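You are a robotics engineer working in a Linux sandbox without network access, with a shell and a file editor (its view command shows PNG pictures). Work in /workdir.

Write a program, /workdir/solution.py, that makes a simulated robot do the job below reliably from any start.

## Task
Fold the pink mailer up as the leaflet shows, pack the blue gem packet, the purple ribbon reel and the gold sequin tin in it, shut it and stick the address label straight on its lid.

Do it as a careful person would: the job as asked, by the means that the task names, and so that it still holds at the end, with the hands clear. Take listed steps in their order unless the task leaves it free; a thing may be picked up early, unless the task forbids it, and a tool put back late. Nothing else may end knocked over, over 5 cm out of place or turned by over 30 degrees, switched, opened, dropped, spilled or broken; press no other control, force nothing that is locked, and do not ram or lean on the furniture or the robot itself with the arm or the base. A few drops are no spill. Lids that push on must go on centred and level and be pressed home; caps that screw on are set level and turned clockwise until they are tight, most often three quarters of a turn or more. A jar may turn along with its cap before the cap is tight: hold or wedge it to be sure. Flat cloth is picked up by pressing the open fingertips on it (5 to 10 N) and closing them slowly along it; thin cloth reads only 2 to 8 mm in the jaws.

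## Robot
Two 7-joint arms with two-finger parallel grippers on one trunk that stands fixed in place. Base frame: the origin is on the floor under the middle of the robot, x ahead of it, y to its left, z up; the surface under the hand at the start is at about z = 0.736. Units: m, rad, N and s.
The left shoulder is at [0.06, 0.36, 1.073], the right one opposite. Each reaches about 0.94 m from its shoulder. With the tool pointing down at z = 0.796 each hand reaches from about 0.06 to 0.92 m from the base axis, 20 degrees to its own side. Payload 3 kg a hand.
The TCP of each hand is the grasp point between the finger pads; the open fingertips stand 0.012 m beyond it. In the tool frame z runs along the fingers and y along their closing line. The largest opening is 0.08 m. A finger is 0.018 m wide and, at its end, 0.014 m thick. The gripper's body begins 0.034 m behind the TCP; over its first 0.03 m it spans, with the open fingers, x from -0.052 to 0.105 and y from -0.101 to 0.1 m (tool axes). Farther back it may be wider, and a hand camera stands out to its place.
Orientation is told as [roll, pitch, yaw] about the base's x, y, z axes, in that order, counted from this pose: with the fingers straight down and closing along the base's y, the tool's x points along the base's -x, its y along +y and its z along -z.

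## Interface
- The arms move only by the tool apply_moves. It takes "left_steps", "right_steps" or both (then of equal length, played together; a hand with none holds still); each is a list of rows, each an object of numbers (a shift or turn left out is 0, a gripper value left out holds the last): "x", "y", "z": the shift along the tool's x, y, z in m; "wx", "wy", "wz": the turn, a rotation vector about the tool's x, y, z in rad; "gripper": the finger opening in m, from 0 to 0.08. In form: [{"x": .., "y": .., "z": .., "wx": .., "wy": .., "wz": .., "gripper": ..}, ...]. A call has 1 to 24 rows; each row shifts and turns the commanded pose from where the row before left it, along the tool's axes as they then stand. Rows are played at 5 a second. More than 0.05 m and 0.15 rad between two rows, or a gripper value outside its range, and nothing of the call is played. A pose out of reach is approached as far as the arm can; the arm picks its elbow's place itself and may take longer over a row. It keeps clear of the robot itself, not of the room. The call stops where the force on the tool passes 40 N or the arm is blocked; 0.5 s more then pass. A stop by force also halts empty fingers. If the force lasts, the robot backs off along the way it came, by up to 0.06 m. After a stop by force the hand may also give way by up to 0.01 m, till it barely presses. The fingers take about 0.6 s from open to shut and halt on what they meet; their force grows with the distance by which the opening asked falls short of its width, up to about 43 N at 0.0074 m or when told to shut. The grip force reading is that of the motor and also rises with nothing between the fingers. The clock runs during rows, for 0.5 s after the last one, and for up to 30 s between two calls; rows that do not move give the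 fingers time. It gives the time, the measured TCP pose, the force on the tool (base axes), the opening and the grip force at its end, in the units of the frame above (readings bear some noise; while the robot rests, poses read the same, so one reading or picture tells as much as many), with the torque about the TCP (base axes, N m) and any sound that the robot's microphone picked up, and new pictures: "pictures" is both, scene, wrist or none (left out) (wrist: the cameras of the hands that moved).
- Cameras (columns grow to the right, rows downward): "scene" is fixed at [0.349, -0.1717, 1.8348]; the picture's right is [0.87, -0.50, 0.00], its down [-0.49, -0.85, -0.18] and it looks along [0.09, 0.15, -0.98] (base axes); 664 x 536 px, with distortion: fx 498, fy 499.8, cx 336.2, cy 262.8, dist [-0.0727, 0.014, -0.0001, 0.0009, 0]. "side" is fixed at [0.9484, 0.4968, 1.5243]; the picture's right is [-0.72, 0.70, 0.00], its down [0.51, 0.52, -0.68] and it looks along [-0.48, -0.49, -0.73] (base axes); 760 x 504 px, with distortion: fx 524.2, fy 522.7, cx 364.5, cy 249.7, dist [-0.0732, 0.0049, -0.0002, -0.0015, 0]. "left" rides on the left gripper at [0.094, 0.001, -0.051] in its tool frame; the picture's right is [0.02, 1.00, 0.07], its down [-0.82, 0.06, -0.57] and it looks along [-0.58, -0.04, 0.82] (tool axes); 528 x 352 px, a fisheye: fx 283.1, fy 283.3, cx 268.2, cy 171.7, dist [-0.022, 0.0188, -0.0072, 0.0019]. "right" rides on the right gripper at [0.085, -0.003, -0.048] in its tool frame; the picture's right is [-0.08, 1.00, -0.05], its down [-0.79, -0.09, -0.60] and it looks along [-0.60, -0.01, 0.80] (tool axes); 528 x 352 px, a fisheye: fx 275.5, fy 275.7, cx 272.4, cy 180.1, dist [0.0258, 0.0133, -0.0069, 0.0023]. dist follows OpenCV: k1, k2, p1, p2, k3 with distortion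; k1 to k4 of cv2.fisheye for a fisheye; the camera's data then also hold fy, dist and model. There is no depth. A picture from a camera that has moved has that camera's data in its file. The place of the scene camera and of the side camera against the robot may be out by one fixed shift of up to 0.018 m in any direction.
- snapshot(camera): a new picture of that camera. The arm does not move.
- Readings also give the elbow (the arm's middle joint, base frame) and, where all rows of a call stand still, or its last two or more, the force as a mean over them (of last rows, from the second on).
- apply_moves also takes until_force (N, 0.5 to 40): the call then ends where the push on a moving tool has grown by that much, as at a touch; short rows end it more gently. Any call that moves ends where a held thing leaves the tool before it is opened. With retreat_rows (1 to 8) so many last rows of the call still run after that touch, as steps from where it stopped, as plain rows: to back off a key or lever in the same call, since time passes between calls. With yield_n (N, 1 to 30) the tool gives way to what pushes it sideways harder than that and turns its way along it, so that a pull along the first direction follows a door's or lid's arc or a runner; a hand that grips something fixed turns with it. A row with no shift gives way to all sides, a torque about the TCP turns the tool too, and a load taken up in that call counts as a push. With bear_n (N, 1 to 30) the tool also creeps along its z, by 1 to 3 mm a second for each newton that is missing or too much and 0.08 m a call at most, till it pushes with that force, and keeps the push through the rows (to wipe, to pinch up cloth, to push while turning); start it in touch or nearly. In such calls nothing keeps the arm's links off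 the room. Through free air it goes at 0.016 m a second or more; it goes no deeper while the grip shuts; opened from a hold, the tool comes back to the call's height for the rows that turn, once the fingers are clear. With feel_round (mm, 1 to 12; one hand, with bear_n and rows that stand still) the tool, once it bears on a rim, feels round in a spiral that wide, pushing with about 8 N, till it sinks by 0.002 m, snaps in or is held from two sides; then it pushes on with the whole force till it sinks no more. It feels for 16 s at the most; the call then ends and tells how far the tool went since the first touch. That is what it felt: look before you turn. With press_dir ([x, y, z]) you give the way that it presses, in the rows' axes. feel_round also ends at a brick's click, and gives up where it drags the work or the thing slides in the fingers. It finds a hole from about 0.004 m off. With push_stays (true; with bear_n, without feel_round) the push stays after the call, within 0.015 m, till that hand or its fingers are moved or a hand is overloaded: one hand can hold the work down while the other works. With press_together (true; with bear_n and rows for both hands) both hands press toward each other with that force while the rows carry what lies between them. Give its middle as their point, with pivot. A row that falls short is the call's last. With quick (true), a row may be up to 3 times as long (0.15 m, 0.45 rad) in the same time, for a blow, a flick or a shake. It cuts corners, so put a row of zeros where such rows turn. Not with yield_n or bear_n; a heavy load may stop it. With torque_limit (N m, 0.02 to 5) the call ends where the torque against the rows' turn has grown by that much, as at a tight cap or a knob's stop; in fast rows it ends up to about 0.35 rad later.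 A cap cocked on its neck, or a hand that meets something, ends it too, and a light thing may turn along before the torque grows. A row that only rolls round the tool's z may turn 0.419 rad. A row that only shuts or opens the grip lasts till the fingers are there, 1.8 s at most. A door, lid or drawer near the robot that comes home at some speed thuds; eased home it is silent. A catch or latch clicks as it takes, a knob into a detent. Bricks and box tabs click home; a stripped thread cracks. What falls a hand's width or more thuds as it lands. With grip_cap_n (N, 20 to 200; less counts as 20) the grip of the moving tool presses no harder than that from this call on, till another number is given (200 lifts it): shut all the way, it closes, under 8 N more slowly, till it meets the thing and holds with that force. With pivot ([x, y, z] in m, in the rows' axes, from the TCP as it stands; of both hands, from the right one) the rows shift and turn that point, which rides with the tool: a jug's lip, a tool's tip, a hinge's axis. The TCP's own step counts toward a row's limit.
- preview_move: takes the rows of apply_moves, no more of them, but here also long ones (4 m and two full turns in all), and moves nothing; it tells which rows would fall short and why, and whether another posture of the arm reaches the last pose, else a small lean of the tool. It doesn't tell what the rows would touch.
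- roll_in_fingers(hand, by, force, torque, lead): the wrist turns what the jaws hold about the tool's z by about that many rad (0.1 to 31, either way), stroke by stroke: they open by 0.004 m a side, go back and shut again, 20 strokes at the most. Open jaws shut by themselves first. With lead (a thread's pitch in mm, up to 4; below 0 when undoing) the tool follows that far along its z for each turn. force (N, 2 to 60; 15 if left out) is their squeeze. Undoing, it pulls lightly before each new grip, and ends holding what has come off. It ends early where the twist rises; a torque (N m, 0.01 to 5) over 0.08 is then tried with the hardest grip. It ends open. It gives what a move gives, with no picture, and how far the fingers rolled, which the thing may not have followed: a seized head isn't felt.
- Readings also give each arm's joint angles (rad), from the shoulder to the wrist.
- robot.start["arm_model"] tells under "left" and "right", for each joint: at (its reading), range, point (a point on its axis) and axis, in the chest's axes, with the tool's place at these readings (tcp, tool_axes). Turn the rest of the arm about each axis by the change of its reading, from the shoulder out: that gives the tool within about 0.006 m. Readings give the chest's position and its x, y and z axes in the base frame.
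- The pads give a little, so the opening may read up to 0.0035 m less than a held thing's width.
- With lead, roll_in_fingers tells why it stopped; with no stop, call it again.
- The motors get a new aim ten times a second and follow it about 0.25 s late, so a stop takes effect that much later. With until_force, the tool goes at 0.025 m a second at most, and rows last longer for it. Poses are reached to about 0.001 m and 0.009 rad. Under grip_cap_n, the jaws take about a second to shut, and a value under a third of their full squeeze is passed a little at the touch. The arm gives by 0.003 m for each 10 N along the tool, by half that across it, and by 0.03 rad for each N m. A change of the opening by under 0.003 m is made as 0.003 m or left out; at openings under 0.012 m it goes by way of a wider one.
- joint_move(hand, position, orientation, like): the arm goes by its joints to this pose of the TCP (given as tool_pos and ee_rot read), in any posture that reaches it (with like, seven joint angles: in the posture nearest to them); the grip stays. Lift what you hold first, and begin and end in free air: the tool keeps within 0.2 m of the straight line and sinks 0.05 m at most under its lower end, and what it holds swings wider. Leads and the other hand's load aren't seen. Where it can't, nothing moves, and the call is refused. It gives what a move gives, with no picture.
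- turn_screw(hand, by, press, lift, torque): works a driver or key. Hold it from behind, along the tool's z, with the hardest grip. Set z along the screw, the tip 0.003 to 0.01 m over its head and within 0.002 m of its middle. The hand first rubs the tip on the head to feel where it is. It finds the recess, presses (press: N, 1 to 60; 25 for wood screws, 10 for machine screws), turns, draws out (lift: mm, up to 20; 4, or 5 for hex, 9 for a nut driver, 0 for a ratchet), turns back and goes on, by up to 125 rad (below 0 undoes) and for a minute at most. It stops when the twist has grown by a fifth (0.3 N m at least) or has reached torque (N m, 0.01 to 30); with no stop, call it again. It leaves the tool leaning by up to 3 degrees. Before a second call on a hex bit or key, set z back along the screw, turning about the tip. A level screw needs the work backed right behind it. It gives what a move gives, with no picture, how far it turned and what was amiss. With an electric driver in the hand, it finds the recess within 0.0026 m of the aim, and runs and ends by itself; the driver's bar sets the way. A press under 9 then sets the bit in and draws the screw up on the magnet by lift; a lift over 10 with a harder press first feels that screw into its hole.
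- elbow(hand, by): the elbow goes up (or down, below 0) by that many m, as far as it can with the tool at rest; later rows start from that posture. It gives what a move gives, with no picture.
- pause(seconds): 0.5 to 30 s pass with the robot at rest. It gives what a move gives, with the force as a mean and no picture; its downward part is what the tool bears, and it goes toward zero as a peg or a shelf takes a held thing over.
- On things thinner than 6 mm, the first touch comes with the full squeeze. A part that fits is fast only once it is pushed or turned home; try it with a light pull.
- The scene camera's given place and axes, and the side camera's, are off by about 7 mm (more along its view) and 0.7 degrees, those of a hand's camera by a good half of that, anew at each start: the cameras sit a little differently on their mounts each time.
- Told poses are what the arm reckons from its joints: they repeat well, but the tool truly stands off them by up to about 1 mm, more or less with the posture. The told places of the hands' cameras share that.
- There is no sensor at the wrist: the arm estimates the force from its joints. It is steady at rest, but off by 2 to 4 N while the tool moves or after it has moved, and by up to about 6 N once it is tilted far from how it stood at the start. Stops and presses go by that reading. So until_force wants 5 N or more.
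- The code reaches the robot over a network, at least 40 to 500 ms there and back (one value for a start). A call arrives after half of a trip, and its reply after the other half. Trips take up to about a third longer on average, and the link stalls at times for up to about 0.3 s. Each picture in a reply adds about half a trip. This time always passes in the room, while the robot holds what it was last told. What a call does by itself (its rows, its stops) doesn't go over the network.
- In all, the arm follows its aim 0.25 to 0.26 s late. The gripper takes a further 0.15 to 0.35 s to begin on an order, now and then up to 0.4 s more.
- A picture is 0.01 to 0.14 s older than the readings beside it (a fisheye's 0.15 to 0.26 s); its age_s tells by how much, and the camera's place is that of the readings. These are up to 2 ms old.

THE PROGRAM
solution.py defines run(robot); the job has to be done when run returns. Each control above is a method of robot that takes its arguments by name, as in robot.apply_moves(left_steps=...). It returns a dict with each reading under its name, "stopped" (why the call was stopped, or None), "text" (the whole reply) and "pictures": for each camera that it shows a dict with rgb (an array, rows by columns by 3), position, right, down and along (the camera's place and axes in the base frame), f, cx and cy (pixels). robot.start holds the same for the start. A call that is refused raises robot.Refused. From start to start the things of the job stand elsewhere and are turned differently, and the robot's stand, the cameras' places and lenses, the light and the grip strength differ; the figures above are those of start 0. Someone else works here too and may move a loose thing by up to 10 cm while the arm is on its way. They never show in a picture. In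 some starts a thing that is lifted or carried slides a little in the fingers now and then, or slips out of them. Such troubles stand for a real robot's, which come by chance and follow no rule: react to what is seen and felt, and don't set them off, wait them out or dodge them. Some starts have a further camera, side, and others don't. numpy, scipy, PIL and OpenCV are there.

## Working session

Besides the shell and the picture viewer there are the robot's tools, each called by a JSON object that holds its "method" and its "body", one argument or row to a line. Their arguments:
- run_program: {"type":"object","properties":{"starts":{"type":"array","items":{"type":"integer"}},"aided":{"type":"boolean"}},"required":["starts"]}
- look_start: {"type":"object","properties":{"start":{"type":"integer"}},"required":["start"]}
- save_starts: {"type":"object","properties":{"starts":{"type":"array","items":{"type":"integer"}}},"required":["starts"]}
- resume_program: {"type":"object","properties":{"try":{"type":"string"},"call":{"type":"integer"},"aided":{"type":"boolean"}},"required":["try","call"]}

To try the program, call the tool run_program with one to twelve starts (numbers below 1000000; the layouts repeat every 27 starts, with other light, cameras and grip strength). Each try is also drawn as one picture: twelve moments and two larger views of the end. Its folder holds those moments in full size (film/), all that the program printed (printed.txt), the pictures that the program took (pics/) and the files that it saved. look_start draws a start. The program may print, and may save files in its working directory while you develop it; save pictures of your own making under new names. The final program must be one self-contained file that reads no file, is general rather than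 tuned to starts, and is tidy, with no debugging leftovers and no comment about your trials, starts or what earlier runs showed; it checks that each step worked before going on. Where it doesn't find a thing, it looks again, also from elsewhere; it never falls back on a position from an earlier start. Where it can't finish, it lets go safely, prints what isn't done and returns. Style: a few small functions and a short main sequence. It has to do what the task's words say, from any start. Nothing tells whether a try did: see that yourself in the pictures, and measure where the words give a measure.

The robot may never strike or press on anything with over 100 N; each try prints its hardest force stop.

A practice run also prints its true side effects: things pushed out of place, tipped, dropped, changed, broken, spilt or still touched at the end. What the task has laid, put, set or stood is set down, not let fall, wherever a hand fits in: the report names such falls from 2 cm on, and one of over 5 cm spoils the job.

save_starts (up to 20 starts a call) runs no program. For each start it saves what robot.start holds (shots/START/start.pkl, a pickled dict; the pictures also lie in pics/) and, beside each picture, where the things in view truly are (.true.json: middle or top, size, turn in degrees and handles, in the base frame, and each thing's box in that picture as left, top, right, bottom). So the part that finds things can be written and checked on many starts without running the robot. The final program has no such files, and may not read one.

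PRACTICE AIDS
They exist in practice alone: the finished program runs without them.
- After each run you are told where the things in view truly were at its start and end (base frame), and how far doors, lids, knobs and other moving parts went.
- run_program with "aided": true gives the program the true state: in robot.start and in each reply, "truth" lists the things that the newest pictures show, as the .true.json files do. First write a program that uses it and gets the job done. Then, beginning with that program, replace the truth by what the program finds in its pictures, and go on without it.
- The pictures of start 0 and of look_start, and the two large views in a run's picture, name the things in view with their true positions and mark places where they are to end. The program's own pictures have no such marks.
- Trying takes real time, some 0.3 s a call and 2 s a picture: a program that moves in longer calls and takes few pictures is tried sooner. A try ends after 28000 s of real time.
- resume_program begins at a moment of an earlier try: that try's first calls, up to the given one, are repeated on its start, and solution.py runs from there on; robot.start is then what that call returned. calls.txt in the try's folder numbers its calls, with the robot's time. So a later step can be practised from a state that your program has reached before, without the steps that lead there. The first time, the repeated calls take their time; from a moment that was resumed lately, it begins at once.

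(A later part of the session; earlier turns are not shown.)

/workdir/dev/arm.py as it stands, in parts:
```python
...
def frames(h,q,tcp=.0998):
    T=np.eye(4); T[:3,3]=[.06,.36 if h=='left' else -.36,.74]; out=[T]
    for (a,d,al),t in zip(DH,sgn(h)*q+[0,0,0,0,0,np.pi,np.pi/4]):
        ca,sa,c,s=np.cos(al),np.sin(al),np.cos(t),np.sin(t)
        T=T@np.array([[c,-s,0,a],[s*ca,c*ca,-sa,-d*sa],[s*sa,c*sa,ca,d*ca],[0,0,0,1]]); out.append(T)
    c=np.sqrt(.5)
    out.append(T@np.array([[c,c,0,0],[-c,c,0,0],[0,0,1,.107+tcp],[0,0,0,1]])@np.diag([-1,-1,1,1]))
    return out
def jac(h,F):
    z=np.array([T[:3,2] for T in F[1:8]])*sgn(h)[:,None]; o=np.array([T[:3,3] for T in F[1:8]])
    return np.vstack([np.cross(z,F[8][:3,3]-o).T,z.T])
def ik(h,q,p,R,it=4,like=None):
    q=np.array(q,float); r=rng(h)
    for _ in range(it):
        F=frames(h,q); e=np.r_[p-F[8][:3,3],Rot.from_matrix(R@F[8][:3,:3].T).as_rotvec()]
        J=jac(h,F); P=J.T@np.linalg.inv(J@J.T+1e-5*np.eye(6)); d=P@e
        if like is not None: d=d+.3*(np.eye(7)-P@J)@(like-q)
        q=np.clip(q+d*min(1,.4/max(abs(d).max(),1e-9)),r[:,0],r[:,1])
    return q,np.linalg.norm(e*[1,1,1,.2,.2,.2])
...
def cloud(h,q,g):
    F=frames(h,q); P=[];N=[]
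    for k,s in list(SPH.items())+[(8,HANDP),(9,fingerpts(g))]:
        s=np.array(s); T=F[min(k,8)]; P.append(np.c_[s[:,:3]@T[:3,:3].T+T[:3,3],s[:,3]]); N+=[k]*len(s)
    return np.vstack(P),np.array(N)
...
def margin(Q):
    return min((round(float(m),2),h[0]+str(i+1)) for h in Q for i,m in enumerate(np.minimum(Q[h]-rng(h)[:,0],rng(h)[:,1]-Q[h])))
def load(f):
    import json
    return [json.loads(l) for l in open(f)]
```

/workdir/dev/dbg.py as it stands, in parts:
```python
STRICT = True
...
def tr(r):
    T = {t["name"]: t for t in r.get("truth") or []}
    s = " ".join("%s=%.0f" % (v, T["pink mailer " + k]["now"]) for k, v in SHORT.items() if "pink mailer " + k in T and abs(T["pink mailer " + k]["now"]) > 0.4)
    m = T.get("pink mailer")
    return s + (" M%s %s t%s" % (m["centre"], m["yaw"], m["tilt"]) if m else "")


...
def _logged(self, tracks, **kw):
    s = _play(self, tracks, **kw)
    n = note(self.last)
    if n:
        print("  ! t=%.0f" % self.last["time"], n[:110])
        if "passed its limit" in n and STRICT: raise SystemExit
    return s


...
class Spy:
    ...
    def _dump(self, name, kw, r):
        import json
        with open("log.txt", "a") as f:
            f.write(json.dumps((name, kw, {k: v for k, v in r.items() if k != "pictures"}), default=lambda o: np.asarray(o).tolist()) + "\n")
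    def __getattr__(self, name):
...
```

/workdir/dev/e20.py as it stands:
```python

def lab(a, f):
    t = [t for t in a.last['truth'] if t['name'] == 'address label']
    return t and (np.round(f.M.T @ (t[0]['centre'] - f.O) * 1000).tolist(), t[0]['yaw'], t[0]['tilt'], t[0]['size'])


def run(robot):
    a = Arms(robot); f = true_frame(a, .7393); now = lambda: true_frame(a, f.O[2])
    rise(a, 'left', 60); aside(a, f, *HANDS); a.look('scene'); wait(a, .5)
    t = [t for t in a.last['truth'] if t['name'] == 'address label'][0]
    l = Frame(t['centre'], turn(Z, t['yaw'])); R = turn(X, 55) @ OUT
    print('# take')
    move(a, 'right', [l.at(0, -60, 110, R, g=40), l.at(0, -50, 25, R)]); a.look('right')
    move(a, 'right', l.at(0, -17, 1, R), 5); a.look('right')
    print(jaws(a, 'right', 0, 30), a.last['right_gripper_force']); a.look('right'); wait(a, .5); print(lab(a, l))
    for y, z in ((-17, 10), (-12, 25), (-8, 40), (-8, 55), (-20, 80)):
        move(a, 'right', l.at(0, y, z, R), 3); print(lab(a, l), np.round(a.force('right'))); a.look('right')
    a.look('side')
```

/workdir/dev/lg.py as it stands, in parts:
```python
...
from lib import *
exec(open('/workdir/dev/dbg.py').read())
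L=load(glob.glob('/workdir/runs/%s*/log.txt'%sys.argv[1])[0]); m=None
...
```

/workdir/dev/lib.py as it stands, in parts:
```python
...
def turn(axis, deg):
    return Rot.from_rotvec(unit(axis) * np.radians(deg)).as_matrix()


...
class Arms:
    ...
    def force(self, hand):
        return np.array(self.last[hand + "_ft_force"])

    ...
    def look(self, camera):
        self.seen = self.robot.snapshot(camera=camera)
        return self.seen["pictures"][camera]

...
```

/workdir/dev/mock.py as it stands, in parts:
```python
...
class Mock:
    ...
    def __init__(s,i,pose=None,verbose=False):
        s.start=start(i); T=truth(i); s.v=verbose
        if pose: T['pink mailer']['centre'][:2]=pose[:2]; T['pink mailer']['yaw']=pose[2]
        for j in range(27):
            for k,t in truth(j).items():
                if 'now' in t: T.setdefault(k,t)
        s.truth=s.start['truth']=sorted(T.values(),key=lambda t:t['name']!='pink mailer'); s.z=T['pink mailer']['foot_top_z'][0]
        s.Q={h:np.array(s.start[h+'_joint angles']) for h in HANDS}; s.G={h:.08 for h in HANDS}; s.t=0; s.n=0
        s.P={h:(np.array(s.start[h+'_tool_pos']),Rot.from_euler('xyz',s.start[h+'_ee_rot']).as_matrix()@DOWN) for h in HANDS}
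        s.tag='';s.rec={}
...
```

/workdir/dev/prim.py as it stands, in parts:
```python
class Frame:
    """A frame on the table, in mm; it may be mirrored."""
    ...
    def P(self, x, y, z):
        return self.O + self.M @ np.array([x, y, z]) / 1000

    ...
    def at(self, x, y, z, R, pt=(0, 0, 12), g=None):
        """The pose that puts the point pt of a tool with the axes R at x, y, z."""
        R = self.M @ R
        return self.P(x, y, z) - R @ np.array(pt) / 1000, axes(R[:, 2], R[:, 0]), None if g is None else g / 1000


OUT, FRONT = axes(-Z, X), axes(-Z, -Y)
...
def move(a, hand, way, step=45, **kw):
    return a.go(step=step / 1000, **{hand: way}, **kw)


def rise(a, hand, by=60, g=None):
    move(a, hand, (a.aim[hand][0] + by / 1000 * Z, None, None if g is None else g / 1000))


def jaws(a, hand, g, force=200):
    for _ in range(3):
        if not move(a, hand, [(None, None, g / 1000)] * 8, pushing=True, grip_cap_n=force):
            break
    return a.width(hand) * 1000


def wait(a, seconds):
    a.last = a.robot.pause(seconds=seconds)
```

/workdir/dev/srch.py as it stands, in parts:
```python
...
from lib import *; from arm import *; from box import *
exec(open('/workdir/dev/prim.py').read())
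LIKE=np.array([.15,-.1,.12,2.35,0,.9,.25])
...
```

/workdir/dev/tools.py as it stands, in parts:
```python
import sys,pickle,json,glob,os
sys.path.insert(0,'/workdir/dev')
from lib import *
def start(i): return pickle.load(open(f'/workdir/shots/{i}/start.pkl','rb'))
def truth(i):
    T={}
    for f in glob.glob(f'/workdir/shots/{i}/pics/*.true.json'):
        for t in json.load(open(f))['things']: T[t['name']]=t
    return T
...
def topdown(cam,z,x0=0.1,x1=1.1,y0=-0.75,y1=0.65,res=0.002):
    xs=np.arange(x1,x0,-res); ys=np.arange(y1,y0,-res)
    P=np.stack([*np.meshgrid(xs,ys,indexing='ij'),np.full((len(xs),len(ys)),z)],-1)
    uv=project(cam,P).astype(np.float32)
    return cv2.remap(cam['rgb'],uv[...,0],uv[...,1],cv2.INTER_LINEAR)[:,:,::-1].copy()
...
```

```bash
cd /workdir; cat dev/arm.py; python3 - <<'E'
import json
for i,l in enumerate(open('runs/060_start15/log.txt')):
    n,kw,r=json.loads(l)
    if i in(4,5,7): print(i,n,r.get('right_joint angles'),r.get('right_elbow'),r.get('stopped'))
import pickle
s=pickle.load(open('shots/15/start.pkl','rb'))
for j in s['arm_model']['right']['joints'] if 'joints' in s['arm_model']['right'] else s['arm_model']['right']: print(j)
E
ls runs/060_start15/pics
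```

```text
import numpy as np
from scipy.spatial.transform import Rotation as Rot
from scipy.spatial.distance import cdist
DH=[(0,.333,0),(0,0,-np.pi/2),(0,.316,np.pi/2),(.0825,0,np.pi/2),(-.0825,.384,-np.pi/2),(0,0,np.pi/2),(.088,0,np.pi/2)]
RNG=np.array([[-2.862,2.862],[-1.728,1.728],[-2.862,2.862],[.105,3.037],[-2.862,2.862],[-.576,3.124],[-3.648,2.077]])
def rng(h):
    r=RNG.copy()
    if h=='left': r[6]=-r[6,::-1]
    return r
def sgn(h):
    s=1 if h=='right' else -1
    return np.array([s,1,s,-1,s,-1,s])
def frames(h,q,tcp=.0998):
    T=np.eye(4); T[:3,3]=[.06,.36 if h=='left' else -.36,.74]; out=[T]
    for (a,d,al),t in zip(DH,sgn(h)*q+[0,0,0,0,0,np.pi,np.pi/4]):
        ca,sa,c,s=np.cos(al),np.sin(al),np.cos(t),np.sin(t)
        T=T@np.array([[c,-s,0,a],[s*ca,c*ca,-sa,-d*sa],[s*sa,c*sa,ca,d*ca],[0,0,0,1]]); out.append(T)
    c=np.sqrt(.5)
    out.append(T@np.array([[c,c,0,0],[-c,c,0,0],[0,0,1,.107+tcp],[0,0,0,1]])@np.diag([-1,-1,1,1]))
    return out
def jac(h,F):
    z=np.array([T[:3,2] for T in F[1:8]])*sgn(h)[:,None]; o=np.array([T[:3,3] for T in F[1:8]])
    return np.vstack([np.cross(z,F[8][:3,3]-o).T,z.T])
def ik(h,q,p,R,it=4,like=None):
    q=np.array(q,float); r=rng(h)
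    for _ in range(it):
        F=frames(h,q); e=np.r_[p-F[8][:3,3],Rot.from_matrix(R@F[8][:3,:3].T).as_rotvec()]
        J=jac(h,F); P=J.T@np.linalg.inv(J@J.T+1e-5*np.eye(6)); d=P@e
        if like is not None: d=d+.3*(np.eye(7)-P@J)@(like-q)
        q=np.clip(q+d*min(1,.4/max(abs(d).max(),1e-9)),r[:,0],r[:,1])
    return q,np.linalg.norm(e*[1,1,1,.2,.2,.2])
def boxpts(x,y,z,s=.016):
    g=[np.linspace(a,b,max(2,int((b-a)/s)+2)) for a,b in (x,y,z)]
    P=np.stack(np.meshgrid(*g,indexing='ij'),-1).reshape(-1,3)
    on=np.any([(P[:,i]==g[i][0])|(P[:,i]==g[i][-1]) for i in range(3)],0)
    return np.c_[P[on],np.zeros(on.sum())]
SPH={1:[(0,-.08,0,.055),(0,-.03,0,.06),(0,0,-.12,.065),(0,0,-.2,.07),(0,0,-.28,.09)],2:[(0,0,.03,.06),(0,0,.08,.058),(0,-.12,0,.06),(0,-.17,0,.06)],
 3:[(0,0,-.06,.058),(0,0,-.1,.06),(.0825,.06,0,.055),(.0825,.02,0,.055)],4:[(0,0,.02,.055),(0,0,.06,.055),(-.0825,.095,0,.058),(-.0825,.06,0,.058)],
 5:[(0,.04,0,.052),(0,.082,0,.05),(0,0,-.22,.058),(0,.04,-.18,.05),(0,.075,-.14,.035),(0,.085,-.11,.033),(0,.09,-.08,.033),(0,.092,-.05,.036)],
 6:[(0,0,.009,.052),(.045,0,0,.048),(.088,.04,0,.048),(.088,0,0,.048),(.088,-.025,0,.047)],7:[(0,0,.075,.046),(.03,.03,.082,.028),(.045,.045,.085,.024)]}
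HANDP=np.vstack([boxpts((-.03,.03),(-.101,.101),(-.1,-.034)),boxpts((-.052,-.03),(-.02,.02),(-.086,-.046)),boxpts((.03,.115),(-.025,.025),(-.085,-.045))])
def fingerpts(g):
    return np.array([(x,s*(g/2+y),z,0) for s in(1,-1) for x in(-.009,.009) for y,z in((0,.012),(.014,.012),(.014,-.004),(0,-.01),(.02,-.02))])
def cloud(h,q,g):
    F=frames(h,q); P=[];N=[]
    for k,s in list(SPH.items())+[(8,HANDP),(9,fingerpts(g))]:
        s=np.array(s); T=F[min(k,8)]; P.append(np.c_[s[:,:3]@T[:3,:3].T+T[:3,3],s[:,3]]); N+=[k]*len(s)
    return np.vstack(P),np.array(N)
def gap(Q,G):
    (A,na),(B,nb)=cloud('left',Q['left'],G['left']),cloud('right',Q['right'],G['right'])
    D=cdist(A[:,:3],B[:,:3])-A[:,3:]-B[:,3]; i,j=np.unravel_index(D.argmin(),D.shape)
    C=np.vstack([A,B]); n=np.r_[na,nb]; m=(n>2)&(n<9)
    return D[i,j],(int(na[i]),int(nb[j])),(C[m,2]-C[m,3]).min(),(B[:,1]-B[:,3]).min(),(C[:,0]+C[:,3]*1.06-.36*(C[:,2]-.74))[C[:,2]-C[:,3]<1.02].max()
def simulate(Q,G,kw,poses=None):
    """Joint states along the rows of a call."""
    Q=dict(Q);G=dict(G);out=[]
    P=poses or {h:(lambda T:(T[:3,3],T[:3,:3]))(frames(h,Q[h])[8]) for h in Q}
    hs=[h for h in Q if kw.get(h+'_steps')]
    for i in range(len(kw[hs[0]+'_steps'])):
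        err=0
        for h in hs:
            r=kw[h+'_steps'][i];p,R=P[h]
            P[h]=p+R@[r.get(k,0) for k in 'xyz'],R@Rot.from_rotvec([r.get('w'+k,0) for k in 'xyz']).as_matrix()
            Q[h],e=ik(h,Q[h],*P[h],it=3); G[h]=r.get('gripper',G[h]); err=max(err,e)
        out.append((dict(Q),dict(G),err,dict(P)))
    return out
def margin(Q):
    return min((round(float(m),2),h[0]+str(i+1)) for h in Q for i,m in enumerate(np.minimum(Q[h]-rng(h)[:,0],rng(h)[:,1]-Q[h])))
def load(f):
    import json
    return [json.loads(l) for l in open(f)]
4 pause [0.251, 0.023, 0.0, 2.48, 0.0, 0.639, 0.37] [0.147, -0.3382, 1.387] None
5 apply_moves [-1.101, 0.56, 0.977, 2.417, -2.868, 0.6, 0.885] [0.215, -0.5129, 1.3158] stopped in row 16 (right hand): the arm was blocked (forearm on something outside); the commanded pose is now the measured one
7 apply_moves [-1.075, 0.567, 0.986, 2.421, -2.833, 0.628, 0.853] [0.22, -0.5098, 1.3149] stopped in row 3 (right hand): the arm was blocked (forearm on something outside); the commanded pose is now the measured one
at
range
point
axis
slides
tcp
tool_axes
388_right.json
388_right.png
391_scene.json
391_scene.png
394_right.json
394_right.png
396_right.json
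396_right.png
398_right.json
398_right.png
401_right.json
401_right.png
403_right.json
403_right.png
405_right.json
405_right.png
407_right.json
407_right.png
409_right.json
409_right.png
410_side.json
410_side.png
```

View /workdir/runs/060_start15/pics/410_side.png

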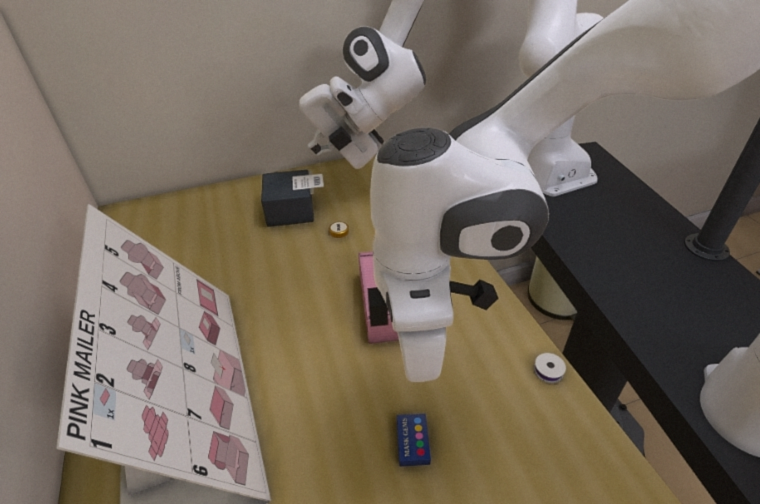

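```bash
cd /workdir; cat > dev/labik.py <<'E'
import sys; sys.path.insert(0,'/workdir/dev')
from tools import *
from arm import *
exec(open('/workdir/dev/prim.py').read())
for i in range(27):
    T=truth(i); t=T['address label']; l=Frame(t['centre'],turn(Z,t['yaw'])); s='%2d %s %4.0f '%(i,t['centre'][:2],t['yaw']+90)
    p,R,_=l.at(0,-40,25,turn(X,52)@OUT)
    for j5,j6 in((0,-.3),(-2,.5),(2,.5)):
        like=np.array([0,.3,0,2.4,j5,j6,-1.4-j5]); q,e=ik('right',like,p,R,40,like)
        C,N=cloud('right',q,.04); m=N>2; F=frames('right',q)
        s+=' | e%.0f mg%.2f y%.2f sv%.2f q3 %4.1f q5 %4.1f q6 %4.1f'%(e*1000,margin({'right':q})[0],(C[m,1]-C[m,3]).min(),np.linalg.svd(jac('right',F))[1][-1],q[2],q[4],q[5])
    print(s)
ims=[]
for i in range(27):
    s=start(i); z=truth(i)['pink mailer']['foot_top_z'][0]
    im=topdown(s['pictures']['scene'],z,0.1,0.9,-0.95,-0.15,.004)
    for y in(-.5,-.6,-.7,-.8): c=int((-.15-y)/.004); im[::4,c]=(255,255,0)
    cv2.putText(im,str(i),(3,15),0,.5,(0,255,255),1); ims.append(im[:200,:200])
cv2.imwrite('v/a.png',np.vstack([np.hstack((ims+[ims[0]*0])[k*7:k*7+7]) for k in range(4)]))
E
python3 dev/labik.py
```

```text
 0 [0.43, -0.425]    3  | e180 mg0.00 y-0.59 sv0.11 q3 -0.1 q5 -0.5 q6 -0.6 | e147 mg0.00 y-0.55 sv0.12 q3 -0.2 q5 -2.9 q6  0.7 | e188 mg0.00 y-0.55 sv0.13 q3  0.0 q5  2.7 q6  0.7
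 1 [0.573, -0.403]   -3  | e157 mg0.00 y-0.51 sv0.17 q3 -0.1 q5 -0.1 q6 -0.6 | e66 mg0.00 y-0.52 sv0.18 q3  0.1 q5 -2.9 q6  0.5 | e128 mg0.00 y-0.50 sv0.13 q3 -0.9 q5  2.9 q6  0.5
 2 [0.528, -0.514]   -1  | e149 mg0.00 y-0.62 sv0.12 q3 -0.1 q5 -0.6 q6 -0.6 | e170 mg0.00 y-0.61 sv0.18 q3 -0.1 q5 -2.9 q6  0.6 | e152 mg0.00 y-0.61 sv0.19 q3 -0.4 q5  2.6 q6  0.6
 3 [0.513, -0.322]  -19  | e138 mg0.00 y-0.41 sv0.10 q3 -0.1 q5  0.8 q6 -0.6 | e0 mg0.28 y-0.45 sv0.17 q3  0.1 q5 -2.4 q6  0.7 | e27 mg0.00 y-0.41 sv0.18 q3 -1.2 q5  2.9 q6  0.2
 4 [0.581, -0.362]   32  | e85 mg0.00 y-0.60 sv0.09 q3  0.1 q5 -1.0 q6 -0.6 | e260 mg0.00 y-0.54 sv0.20 q3  0.3 q5 -2.9 q6  0.7 | e124 mg0.00 y-0.54 sv0.19 q3 -0.2 q5  2.1 q6  0.7
 5 [0.558, -0.419]   36  | e101 mg0.00 y-0.65 sv0.08 q3 -0.1 q5 -1.4 q6 -0.6 | e331 mg0.00 y-0.61 sv0.18 q3 -0.0 q5 -2.9 q6  0.8 | e113 mg0.00 y-0.61 sv0.18 q3 -0.2 q5  1.8 q6  0.8
 6 [0.543, -0.385]   -9  | e174 mg0.00 y-0.49 sv0.13 q3 -0.1 q5  0.2 q6 -0.6 | e16 mg0.00 y-0.50 sv0.18 q3  0.1 q5 -2.9 q6  0.6 | e14 mg0.00 y-0.49 sv0.14 q3 -1.3 q5  2.9 q6  0.5
 7 [0.62, -0.349]  -34  | e56 mg0.00 y-0.40 sv0.09 q3 -0.2 q5  1.2 q6 -0.6 | e0 mg0.62 y-0.45 sv0.19 q3  0.1 q5 -2.0 q6  0.7 | e0 mg0.14 y-0.41 sv0.18 q3 -1.0 q5  2.7 q6 -0.1
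 8 [0.516, -0.506]   22  | e111 mg0.00 y-0.67 sv0.08 q3 -0.1 q5 -1.3 q6 -0.6 | e312 mg0.00 y-0.66 sv0.17 q3 -0.2 q5 -2.9 q6  0.8 | e130 mg0.00 y-0.66 sv0.18 q3 -0.3 q5  2.0 q6  0.8
 9 [0.614, -0.337]    6  | e135 mg0.00 y-0.48 sv0.18 q3 -0.0 q5 -0.1 q6 -0.6 | e69 mg0.00 y-0.51 sv0.18 q3  0.4 q5 -2.9 q6  0.5 | e108 mg0.00 y-0.46 sv0.15 q3 -0.9 q5  2.9 q6  0.6
10 [0.578, -0.371]    7  | e155 mg0.00 y-0.51 sv0.15 q3  0.0 q5 -0.3 q6 -0.6 | e106 mg0.00 y-0.51 sv0.19 q3  0.2 q5 -2.9 q6  0.5 | e157 mg0.00 y-0.49 sv0.18 q3 -0.5 q5  2.8 q6  0.6
11 [0.5, -0.435]   -5  | e188 mg0.00 y-0.54 sv0.13 q3 -0.1 q5 -0.2 q6 -0.6 | e88 mg0.00 y-0.54 sv0.17 q3 -0.1 q5 -2.9 q6  0.6 | e178 mg0.00 y-0.55 sv0.17 q3 -0.2 q5  2.9 q6  0.5
12 [0.676, -0.336]   -6  | e83 mg0.00 y-0.45 sv0.18 q3 -0.1 q5  0.2 q6 -0.6 | e0 mg0.10 y-0.50 sv0.18 q3  0.3 q5 -2.8 q6  0.4 | e14 mg0.00 y-0.45 sv0.17 q3 -1.0 q5  2.9 q6  0.4
13 [0.628, -0.412]  -26  | e73 mg0.00 y-0.48 sv0.13 q3 -0.3 q5  0.6 q6 -0.6 | e0 mg0.45 y-0.49 sv0.18 q3  0.1 q5 -2.4 q6  0.5 | e12 mg0.00 y-0.49 sv0.19 q3 -1.1 q5  2.9 q6  0.2
14 [0.645, -0.508]   16  | e58 mg0.00 y-0.66 sv0.10 q3  0.1 q5 -1.0 q6 -0.6 | e5 mg0.00 y-0.77 sv0.18 q3  1.0 q5 -2.9 q6 -0.0 | e92 mg0.00 y-0.65 sv0.20 q3 -0.3 q5  2.1 q6  0.7
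15 [0.654, -0.375]   -4  | e103 mg0.00 y-0.49 sv0.19 q3 -0.1 q5  0.1 q6 -0.6 | e22 mg0.00 y-0.52 sv0.18 q3  0.3 q5 -2.9 q6  0.4 | e49 mg0.00 y-0.49 sv0.17 q3 -1.0 q5  2.9 q6  0.5
16 [0.474, -0.476]  -14  | e176 mg0.00 y-0.57 sv0.13 q3 -0.1 q5 -0.1 q6 -0.6 | e68 mg0.00 y-0.57 sv0.15 q3 -0.2 q5 -2.9 q6  0.6 | e171 mg0.00 y-0.57 sv0.16 q3 -0.1 q5  2.9 q6  0.5
17 [0.612, -0.407]   30  | e72 mg0.00 y-0.61 sv0.09 q3  0.1 q5 -1.1 q6 -0.6 | e2 mg0.00 y-0.76 sv0.19 q3  1.1 q5 -2.9 q6 -0.1 | e109 mg0.00 y-0.58 sv0.20 q3 -0.2 q5  2.0 q6  0.7
18 [0.634, -0.308]   21  | e95 mg0.00 y-0.53 sv0.15 q3  0.1 q5 -0.5 q6 -0.6 | e43 mg0.00 y-0.67 sv0.18 q3  1.1 q5 -2.9 q6  0.3 | e124 mg0.00 y-0.46 sv0.19 q3 -0.4 q5  2.5 q6  0.6
19 [0.497, -0.369]  -36  | e104 mg0.00 y-0.41 sv0.08 q3 -0.1 q5  1.1 q6 -0.6 | e0 mg0.27 y-0.45 sv0.16 q3  0.1 q5 -2.1 q6  0.8 | e6 mg0.00 y-0.42 sv0.20 q3 -1.1 q5  2.9 q6  0.0
20 [0.584, -0.308]  -30  | e73 mg0.00 y-0.37 sv0.09 q3 -0.1 q5  1.1 q6 -0.6 | e0 mg0.52 y-0.44 sv0.19 q3  0.1 q5 -2.0 q6  0.7 | e0 mg0.09 y-0.37 sv0.19 q3 -1.1 q5  2.8 q6 -0.1
21 [0.686, -0.238]   16  | e67 mg0.00 y-0.45 sv0.18 q3  0.0 q5 -0.2 q6 -0.6 | e30 mg0.00 y-0.55 sv0.15 q3  0.7 q5 -2.9 q6  0.3 | e85 mg0.00 y-0.38 sv0.17 q3 -0.7 q5  2.7 q6  0.4
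22 [0.59, -0.413]   20  | e95 mg0.00 y-0.59 sv0.11 q3  0.1 q5 -0.8 q6 -0.6 | e223 mg0.00 y-0.56 sv0.19 q3  0.2 q5 -2.9 q6  0.6 | e125 mg0.00 y-0.56 sv0.18 q3 -0.3 q5  2.3 q6  0.6
23 [0.724, -0.194]  -22  | e59 mg0.00 y-0.34 sv0.07 q3  0.1 q5  1.4 q6 -0.6 | e0 mg0.99 y-0.41 sv0.19 q3  0.2 q5 -1.9 q6  0.6 | e0 mg0.26 y-0.27 sv0.09 q3 -0.7 q5  2.2 q6 -0.3
24 [0.518, -0.456]  -21  | e174 mg0.00 y-0.53 sv0.12 q3 -0.2 q5  0.3 q6 -0.6 | e0 mg0.02 y-0.54 sv0.17 q3 -0.0 q5 -2.8 q6  0.6 | e29 mg0.00 y-0.54 sv0.14 q3 -1.3 q5  2.9 q6  0.5
25 [0.631, -0.501]  -26  | e88 mg0.00 y-0.57 sv0.16 q3 -0.2 q5  0.3 q6 -0.6 | e0 mg0.17 y-0.57 sv0.18 q3  0.1 q5 -2.7 q6  0.5 | e18 mg0.00 y-0.58 sv0.18 q3 -1.1 q5  2.9 q6  0.3
26 [0.577, -0.4]  -22  | e117 mg0.00 y-0.48 sv0.12 q3 -0.2 q5  0.5 q6 -0.6 | e0 mg0.31 y-0.48 sv0.18 q3  0.1 q5 -2.6 q6  0.6 | e25 mg0.00 y-0.48 sv0.18 q3 -1.2 q5  2.9 q6  0.3
```

View /workdir/v/a.png

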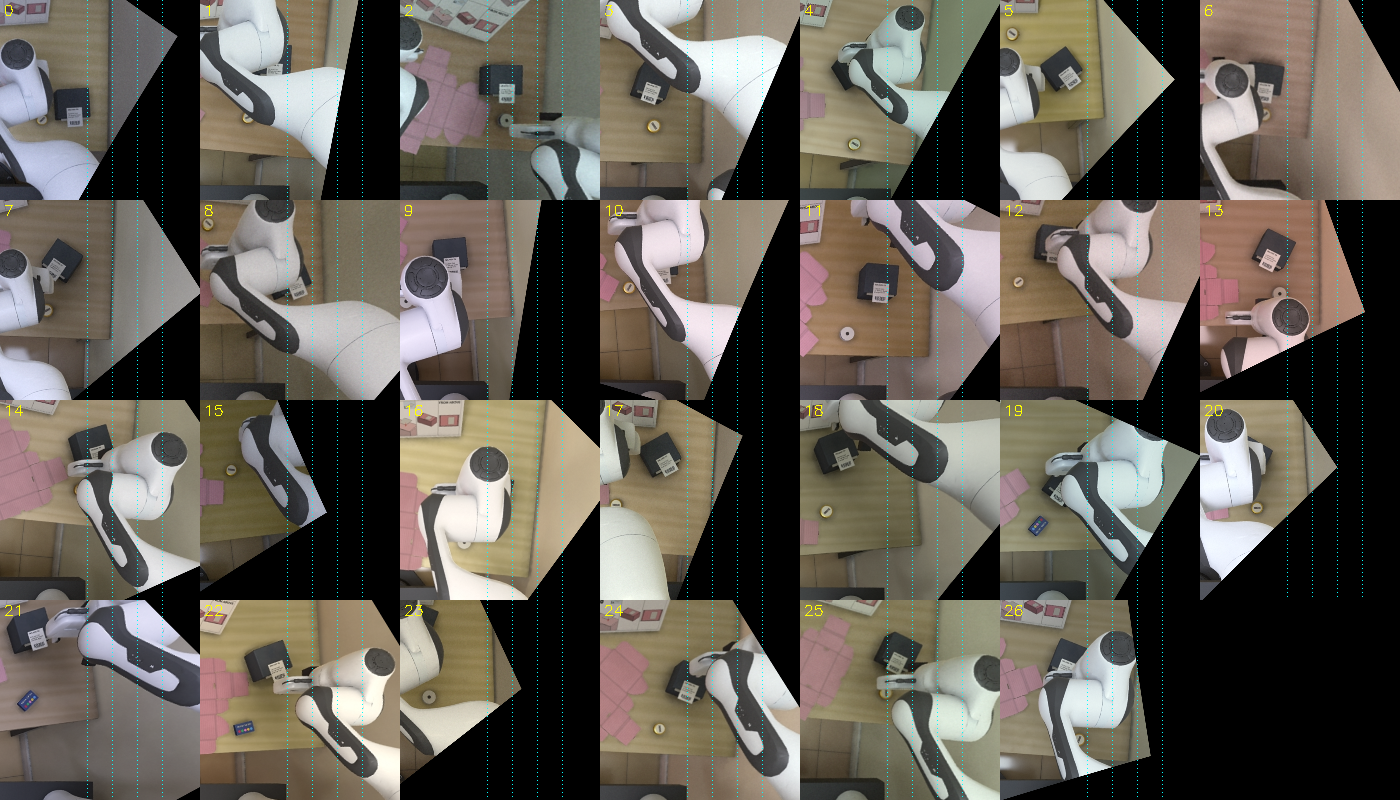

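```bash
cd /workdir; python3 - <<'E'
s=open('dev/e20.py').read()
s=s[:s.index("    l = Frame")]+'''    l = Frame(t['centre'], turn(Z, t['yaw'])); R = turn(Y, -55) @ FRONT
    print('# take')
    move(a, 'right', [l.at(-50, -25, 110, R, g=40), l.at(-45, -25, 25, R)]); a.look('right')
    move(a, 'right', l.at(-10, -25, 0, R), 5); a.look('right')
    for g in (20, 8, 0):
        print(jaws(a, 'right', g, 30), a.last['right_gripper_force']); a.look('right'); wait(a, .5); print(lab(a, l))
    for y, z in ((-25, 8), (-25, 16), (-25, 30), (-25, 60)):
        move(a, 'right', l.at(-10, y, z, R), 3); print(lab(a, l), np.round(a.force('right'))); a.look('right')
    a.look('side')
'''
open('dev/e20.py','w').write(s)
s=open('dev/dbg.py').read().replace('if "passed its limit" in n and STRICT','if ("passed its limit" in n or "leant" in n or "blocked" in n) and STRICT'); open('dev/dbg.py','w').write(s)
E
dev/mk prim.py fold.py lid.py dbg.py e20.py; for s in 15 5 19 0 25; do python3 dev/mock.py $s .54 -.01 -96| tail -1; done
```

```text
take         gap  190 (8, 6)@5 joint (0.64, 'r4', 5) low  19 ymin -0.49 leaflet 0.12
take         gap  263 (8, 8)@5 joint (0.35, 'r4', 5) low  19 ymin -0.49 leaflet 0.00
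take         gap  208 (8, 5)@5 joint (0.6, 'r4', 5) low  19 ymin -0.49 leaflet 0.05
take         gap  265 (8, 8)@5 joint (0.3, 'r4', 24) low  20 ymin -0.49 leaflet 0.00
take         gap  269 (8, 8)@5 joint (0.63, 'r4', 5) low  19 ymin -0.51 leaflet 0.15
```

{"method": "resume_program", "body": {
  "try": "059_start15",
  "call": 328,
  "aided": true
}}

```text
start 15: the program ran to its end; ended at 925 s after 26 calls; force stops 0; side effects: kit label is still touched; picture: runs/061_start15/film.png
truly, at the start (base frame, m): pink mailer middle [0.526, -0.018, 0.74], turned -92.0 degrees; blue gem packet middle [0.582, 0.26, 0.748], turned -102.0 degrees; pink mailer inside top [0.53, -0.018, 0.742], turned -92.0 degrees; purple ribbon reel middle [0.324, 0.202, 0.747], turned 98.0 degrees; gold sequin tin middle [0.605, -0.264, 0.746], turned -97.0 degrees; address label middle [0.654, -0.375, 0.814], turned -94.0 degrees; label feeder middle [0.702, -0.379, 0.776], turned -94.0 degrees; pink mailer left inner wall middle [0.532, 0.168, 0.74], turned to -0.0 degrees (shut 90.0, open 0.0); pink mailer left wall top middle [0.531, 0.135, 0.74], turned to -0.0 degrees (shut 90.0, open 0.0); pink mailer left outer wall middle [0.53, 0.101, 0.74], turned to -0.0 degrees (shut 90.0, open 0.0); pink mailer right inner wall middle [0.521, -0.204, 0.74], turned to -0.0 degrees (shut 90.0, open 0.0); pink mailer left back ear middle [0.61, 0.087, 0.74], turned to 0.0 degrees (shut 90.0, open 0.0); pink mailer left front ear middle [0.449, 0.092, 0.74], turned to -0.0 degrees (shut 90.0, open 0.0); pink mailer right wall top middle [0.522, -0.171, 0.74], turned to -0.0 degrees (shut 90.0, open 0.0); pink mailer right back ear middle [0.604, -0.128, 0.74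], turned to 0.0 degrees (shut 90.0, open 0.0); pink mailer right outer wall middle [0.523, -0.137, 0.74], turned to -0.0 degrees (shut 90.0, open 0.0)
truly, at the end (base frame, m): pink mailer middle [0.546, -0.014, 0.74], turned -96.0 degrees; blue gem packet middle [0.582, 0.267, 0.748], turned -101.0 degrees; purple ribbon reel middle [0.324, 0.202, 0.747], turned 98.0 degrees; gold sequin tin middle [0.605, -0.264, 0.746], turned -97.0 degrees; address label middle [0.654, -0.372, 0.866], turned -93.0 degrees; label feeder middle [0.702, -0.379, 0.776], turned -94.0 degrees; pink mailer left wall top middle [0.555, 0.071, 0.801], turned to 91.4 degrees (shut 90.0, open 0.0); pink mailer left outer wall middle [0.555, 0.074, 0.771], turned to 89.5 degrees (shut 90.0, open 0.0); pink mailer left inner wall middle [0.554, 0.067, 0.772], turned to 88.0 degrees (shut 90.0, open 0.0); pink mailer lid middle [0.547, -0.014, 0.8], turned to 91.3 degrees (shut 90.0, open 0.0); pink mailer back wall middle [0.597, -0.019, 0.771], turned to 90.5 degrees (shut 90.0, open 0.0); pink mailer tuck flap middle [0.497, -0.009, 0.771], turned to 88.2 degrees (shut 90.0, open 0.0); pink mailer front wall middle [0.494, -0.008, 0.771], turned to 89.8 degrees (shut 90.0, open 0.0); pink mailer right wall top middle [0.537, -0.098, 0.801], turned to 92.8 degrees (shut 90.0, open 0.0); pink mailer right outer wall middle [0.536, -0.102, 0.771], turned to 89.6 degrees (shut 90.0, open 0.0); pink mailer right inner wall middle [0.537, -0.095, 0.771], turned to 86.6 degrees (shut 90.0, open 0.0)
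truly, parts that move: pink mailer left inner wall turns from 90 (shut) to 0 (open) degrees: -0 at the start, -0 to 88 on the way, 88 at the end; pink mailer left wall top turns from 90 (shut) to 0 (open) degrees: -0 at the start, -0 to 91.4 on the way, 91.4 at the end; pink mailer left outer wall turns from 90 (shut) to 0 (open) degrees: -0 at the start, -0 to 89.9 on the way, 89.5 at the end; pink mailer right inner wall turns from 90 (shut) to 0 (open) degrees: -0 at the start, -0 to 86.6 on the way, 86.6 at the end; pink mailer left back ear turns from 90 (shut) to 0 (open) degrees: 0 at the start, 0 to 0 on the way, 0 at the end; pink mailer left front ear turns from 90 (shut) to 0 (open) degrees: -0 at the start, -0 to -0 on the way, -0 at the end; pink mailer right wall top turns from 90 (shut) to 0 (open) degrees: -0 at the start, -0 to 92.8 on the way, 92.8 at the end; pink mailer right back ear turns from 90 (shut) to 0 (open) degrees: 0 at the start, 0 to 0 on the way, 0 at the end
# take
20.0 0.0
([0.0, 0.0, 0.0], -94.0, 0, [0.056, 0.07, 0.0])
8.3 0.0
([1.0, 1.0, 3.0], -94.0, 0, [0.056, 0.07, 0.0])
0.2 37.1
([2.0, 1.0, 6.0], -94.0, 0, [0.056, 0.07, 0.0])
([1.0, 0.0, 8.0], -94.0, 14, [0.056, 0.07, 0.0]) [-2.  1. -0.]
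([1.0, 0.0, 12.0], -94.0, 25, [0.056, 0.07, 0.0]) [-2.  1.  0.]
([-3.0, -0.0, 22.0], -94.0, 39, [0.056, 0.07, 0.0]) [-2.  0.  2.]
([-3.0, -0.0, 52.0], -93.0, 39, [0.056, 0.07, 0.0]) [-3. -0.  0.]
```

```bash
cd /workdir; cat > dev/sh.py <<'E'
"""sh.py run cam cols x0 x1 y0 y1 scale [first last]: contact sheet of a run's pictures -> v/a.png"""
import sys,glob,cv2,numpy as np
r,cam=sys.argv[1:3]; n,x0,x1,y0,y1=map(int,sys.argv[3:8]); k=float(sys.argv[8])
F=sorted(glob.glob('/workdir/runs/%s*/pics/*_%s.png'%(r,cam)),key=lambda f:int(f.split('/')[-1].split('_')[0]))
if len(sys.argv)>9: F=F[int(sys.argv[9]):int(sys.argv[10])]
I=[]
for f in F:
    im=cv2.resize(cv2.imread(f)[y0:y1,x0:x1],None,fx=k,fy=k,interpolation=cv2.INTER_CUBIC if k>1 else cv2.INTER_AREA); cv2.putText(im,f.split('/')[-1][:-4],(3,12),0,.4,(0,255,255),1); I.append(im if not I else cv2.resize(im,I[0].shape[1::-1]))
I+=[I[0]*0]*(-len(I)%n); cv2.imwrite('/workdir/v/a.png',np.vstack([np.hstack(I[i:i+n]) for i in range(0,len(I),n)]))
E
python3 dev/sh.py 061 right 3 120 420 130 352 1.3
```

```text
(no output)
```

View /workdir/v/a.png

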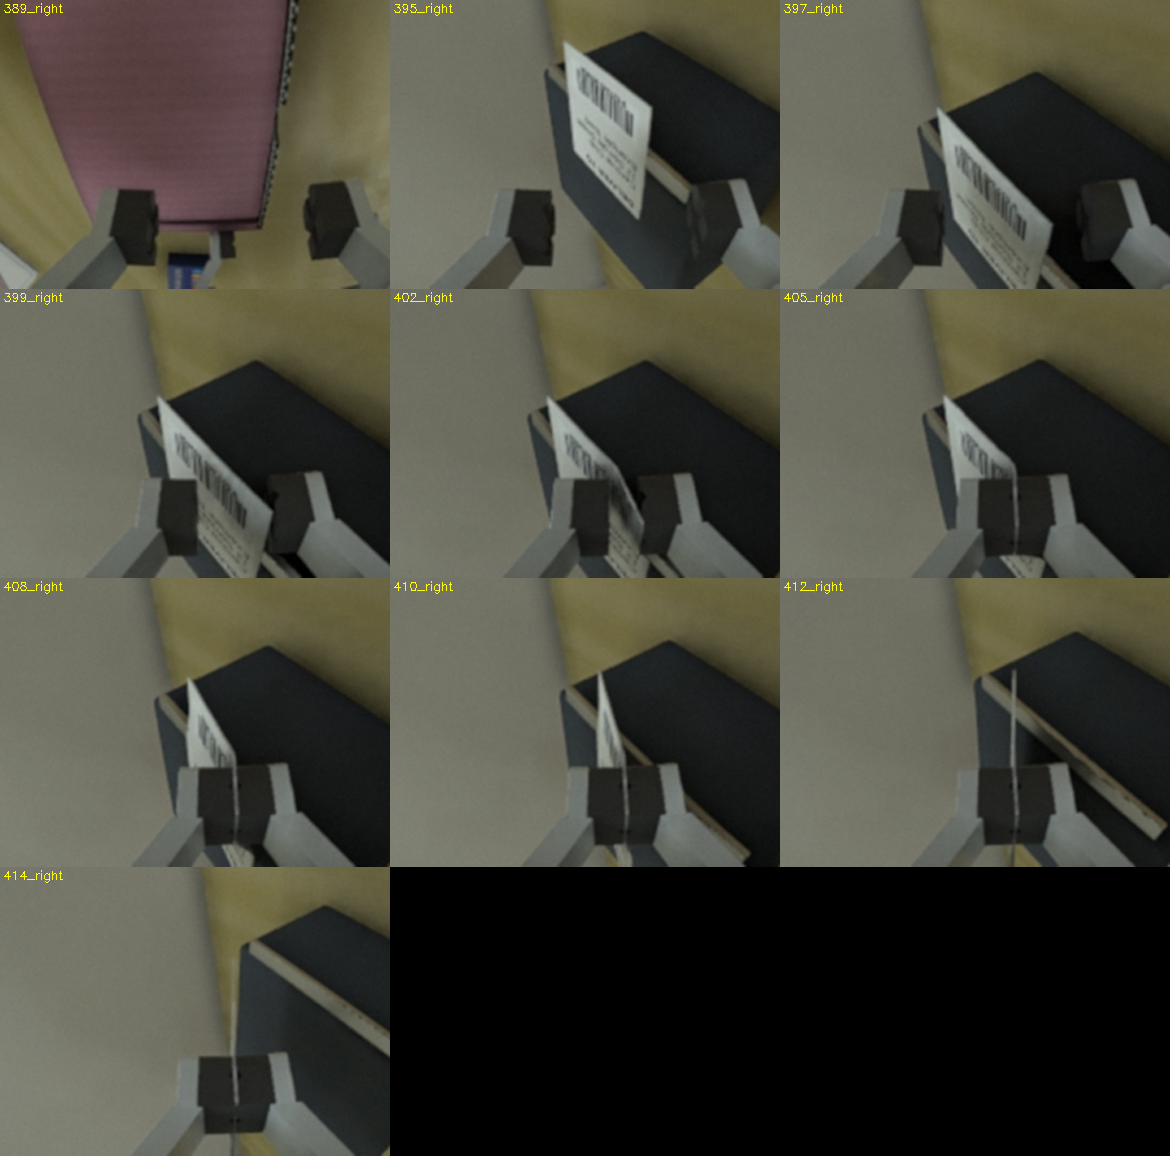

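```bash
cd /workdir; python3 - <<'E'
s=open('dev/e20.py').read()
s=s[:s.index("    rise(a, 'left'")]+'''    l = Frame(f.P(20, 0, 63.5), f.M); R = turn(Y, -27) @ FRONT
    def say(t): a.look('right'); wait(a, .5); print(t, lab(a, l), np.round(a.force('right')))
    print('# put'); move(a, 'left', f.at(-330, 0, 200, FRONT))
    move(a, 'right', [l.at(10, -25, 90, R), l.at(10, -25, 45, R)], 30); say('above')
    move(a, 'right', l.at(10, -25, 33, R), 2); say('edge')
    move(a, 'right', [l.at(2, -25, 26, R), l.at(-5, -25, 14, R)], 2); say('laid')
    move(a, 'right', l.at(-5, -25, 14, R, (0, 8 * np.sign(FRONT[0, 1]) * -1, 12), 16), 2); jaws(a, 'right', 16); say('open')
    move(a, 'right', l.at(-15, -25, 14, R, (0, 8 * np.sign(FRONT[0, 1]) * -1, 12), 16), 2); say('back')
    move(a, 'right', l.at(-40, -25, 14, R, (0, 8 * np.sign(FRONT[0, 1]) * -1, 12), 16), 2); say('back')
    move(a, 'right', l.at(0, 0, 50, FRONT)); say('up')
'''
open('dev/e21.py','w').write(s)
E
dev/mk prim.py fold.py lid.py dbg.py e21.py; python3 dev/mock.py 15 .54 -.01 -96
```

```text
put          gap   51 (8, 6)@18 joint (0.69, 'l4', 1) low  73 ymin -0.49 leaflet 0.00
```

{"method": "resume_program", "body": {
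  "try": "061_start15",
  "call": 352,
  "aided": true
}}

```text
start 15: the program ran to its end; ended at 956 s after 23 calls; force stops 0; side effects: kit label is still touched; picture: runs/062_start15/film.png
truly, at the start (base frame, m): pink mailer middle [0.526, -0.018, 0.74], turned -92.0 degrees; blue gem packet middle [0.582, 0.26, 0.748], turned -102.0 degrees; pink mailer inside top [0.53, -0.018, 0.742], turned -92.0 degrees; purple ribbon reel middle [0.324, 0.202, 0.747], turned 98.0 degrees; gold sequin tin middle [0.605, -0.264, 0.746], turned -97.0 degrees; address label middle [0.654, -0.375, 0.814], turned -94.0 degrees; label feeder middle [0.702, -0.379, 0.776], turned -94.0 degrees; pink mailer left inner wall middle [0.532, 0.168, 0.74], turned to -0.0 degrees (shut 90.0, open 0.0); pink mailer left wall top middle [0.531, 0.135, 0.74], turned to -0.0 degrees (shut 90.0, open 0.0); pink mailer left outer wall middle [0.53, 0.101, 0.74], turned to -0.0 degrees (shut 90.0, open 0.0); pink mailer right inner wall middle [0.521, -0.204, 0.74], turned to -0.0 degrees (shut 90.0, open 0.0); pink mailer left back ear middle [0.61, 0.087, 0.74], turned to 0.0 degrees (shut 90.0, open 0.0); pink mailer left front ear middle [0.449, 0.092, 0.74], turned to -0.0 degrees (shut 90.0, open 0.0); pink mailer right wall top middle [0.522, -0.171, 0.74], turned to -0.0 degrees (shut 90.0, open 0.0); pink mailer right back ear middle [0.604, -0.128, 0.74], turned to 0.0 degrees (shut 90.0, open 0.0); pink mailer right outer wall middle [0.523, -0.137, 0.74], turned to -0.0 degrees (shut 90.0, open 0.0)
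truly, at the end (base frame, m): pink mailer middle [0.546, -0.014, 0.74], turned -96.0 degrees; blue gem packet middle [0.582, 0.267, 0.748], turned -101.0 degrees; purple ribbon reel middle [0.324, 0.202, 0.747], turned 98.0 degrees; gold sequin tin middle [0.605, -0.264, 0.746], turned -97.0 degrees; address label middle [0.564, -0.015, 0.842], turned -127.0 degrees; pink mailer lid middle [0.547, -0.014, 0.8], turned to 91.2 degrees (shut 90.0, open 0.0); pink mailer right wall top middle [0.537, -0.099, 0.801], turned to 92.8 degrees (shut 90.0, open 0.0); pink mailer right lid wing middle [0.539, -0.09, 0.778], turned to 90.6 degrees (shut 90.0, open 0.0); pink mailer tuck flap middle [0.497, -0.009, 0.772], turned to 88.4 degrees (shut 90.0, open 0.0); pink mailer back wall middle [0.597, -0.019, 0.771], turned to 90.5 degrees (shut 90.0, open 0.0); pink mailer front wall middle [0.494, -0.008, 0.771], turned to 89.8 degrees (shut 90.0, open 0.0); pink mailer right inner wall middle [0.537, -0.095, 0.771], turned to 86.6 degrees (shut 90.0, open 0.0); pink mailer right outer wall middle [0.536, -0.102, 0.771], turned to 89.6 degrees (shut 90.0, open 0.0); pink mailer left wall top middle [0.555, 0.071, 0.801], turned to 91.3 degrees (shut 90.0, open 0.0); pink mailer left lid wing middle [0.556, 0.062, 0.778], turned to 91.0 degrees (shut 90.0, open 0.0); pink mailer left inner wall middle [0.554, 0.067, 0.772], turned to 88.0 degrees (shut 90.0, open 0.0)
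truly, parts that move: pink mailer left inner wall turns from 90 (shut) to 0 (open) degrees: -0 at the start, -0 to 88 on the way, 88 at the end; pink mailer left wall top turns from 90 (shut) to 0 (open) degrees: -0 at the start, -0 to 91.4 on the way, 91.3 at the end; pink mailer left outer wall turns from 90 (shut) to 0 (open) degrees: -0 at the start, -0 to 89.9 on the way, 89.5 at the end; pink mailer right inner wall turns from 90 (shut) to 0 (open) degrees: -0 at the start, -0 to 86.6 on the way, 86.6 at the end; pink mailer left back ear turns from 90 (shut) to 0 (open) degrees: 0 at the start, 0 to 0 on the way, 0 at the end; pink mailer left front ear turns from 90 (shut) to 0 (open) degrees: -0 at the start, -0 to 89.4 on the way, 89.4 at the end; pink mailer right wall top turns from 90 (shut) to 0 (open) degrees: -0 at the start, -0 to 92.8 on the way, 92.8 at the end; pink mailer right back ear turns from 90 (shut) to 0 (open) degrees: 0 at the start, 0 to 0 on the way, 0 at the end
# put
above ([14.0, -0.0, 36.0], -96.0, 65, [0.056, 0.07, 0.0]) [-2.  2.  0.]
edge ([16.0, 1.0, 24.0], -96.0, 61, [0.056, 0.07, 0.0]) [-2.  3. -2.]
laid ([8.0, 1.0, 13.0], -96.0, 25, [0.056, 0.07, 0.0]) [-2.  1.  1.]
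open ([11.0, 1.0, 14.0], -94.0, 31, [0.056, 0.07, 0.0]) [-3. -0.  1.]
back ([1.0, 0.0, 14.0], -96.0, 32, [0.056, 0.07, 0.0]) [-2. -0.  0.]
back ([-23.0, -0.0, 14.0], -96.0, 32, [0.056, 0.07, 0.0]) [-2. -1. -2.]
up ([-21.0, 18.0, 39.0], -127.0, 90, [0.056, 0.07, 0.0]) [-2. -1.  1.]
```

```bash
cd /workdir; python3 dev/sh.py 062 right 4 120 420 100 352 1.1 1 9
```

```text
(no output)
```

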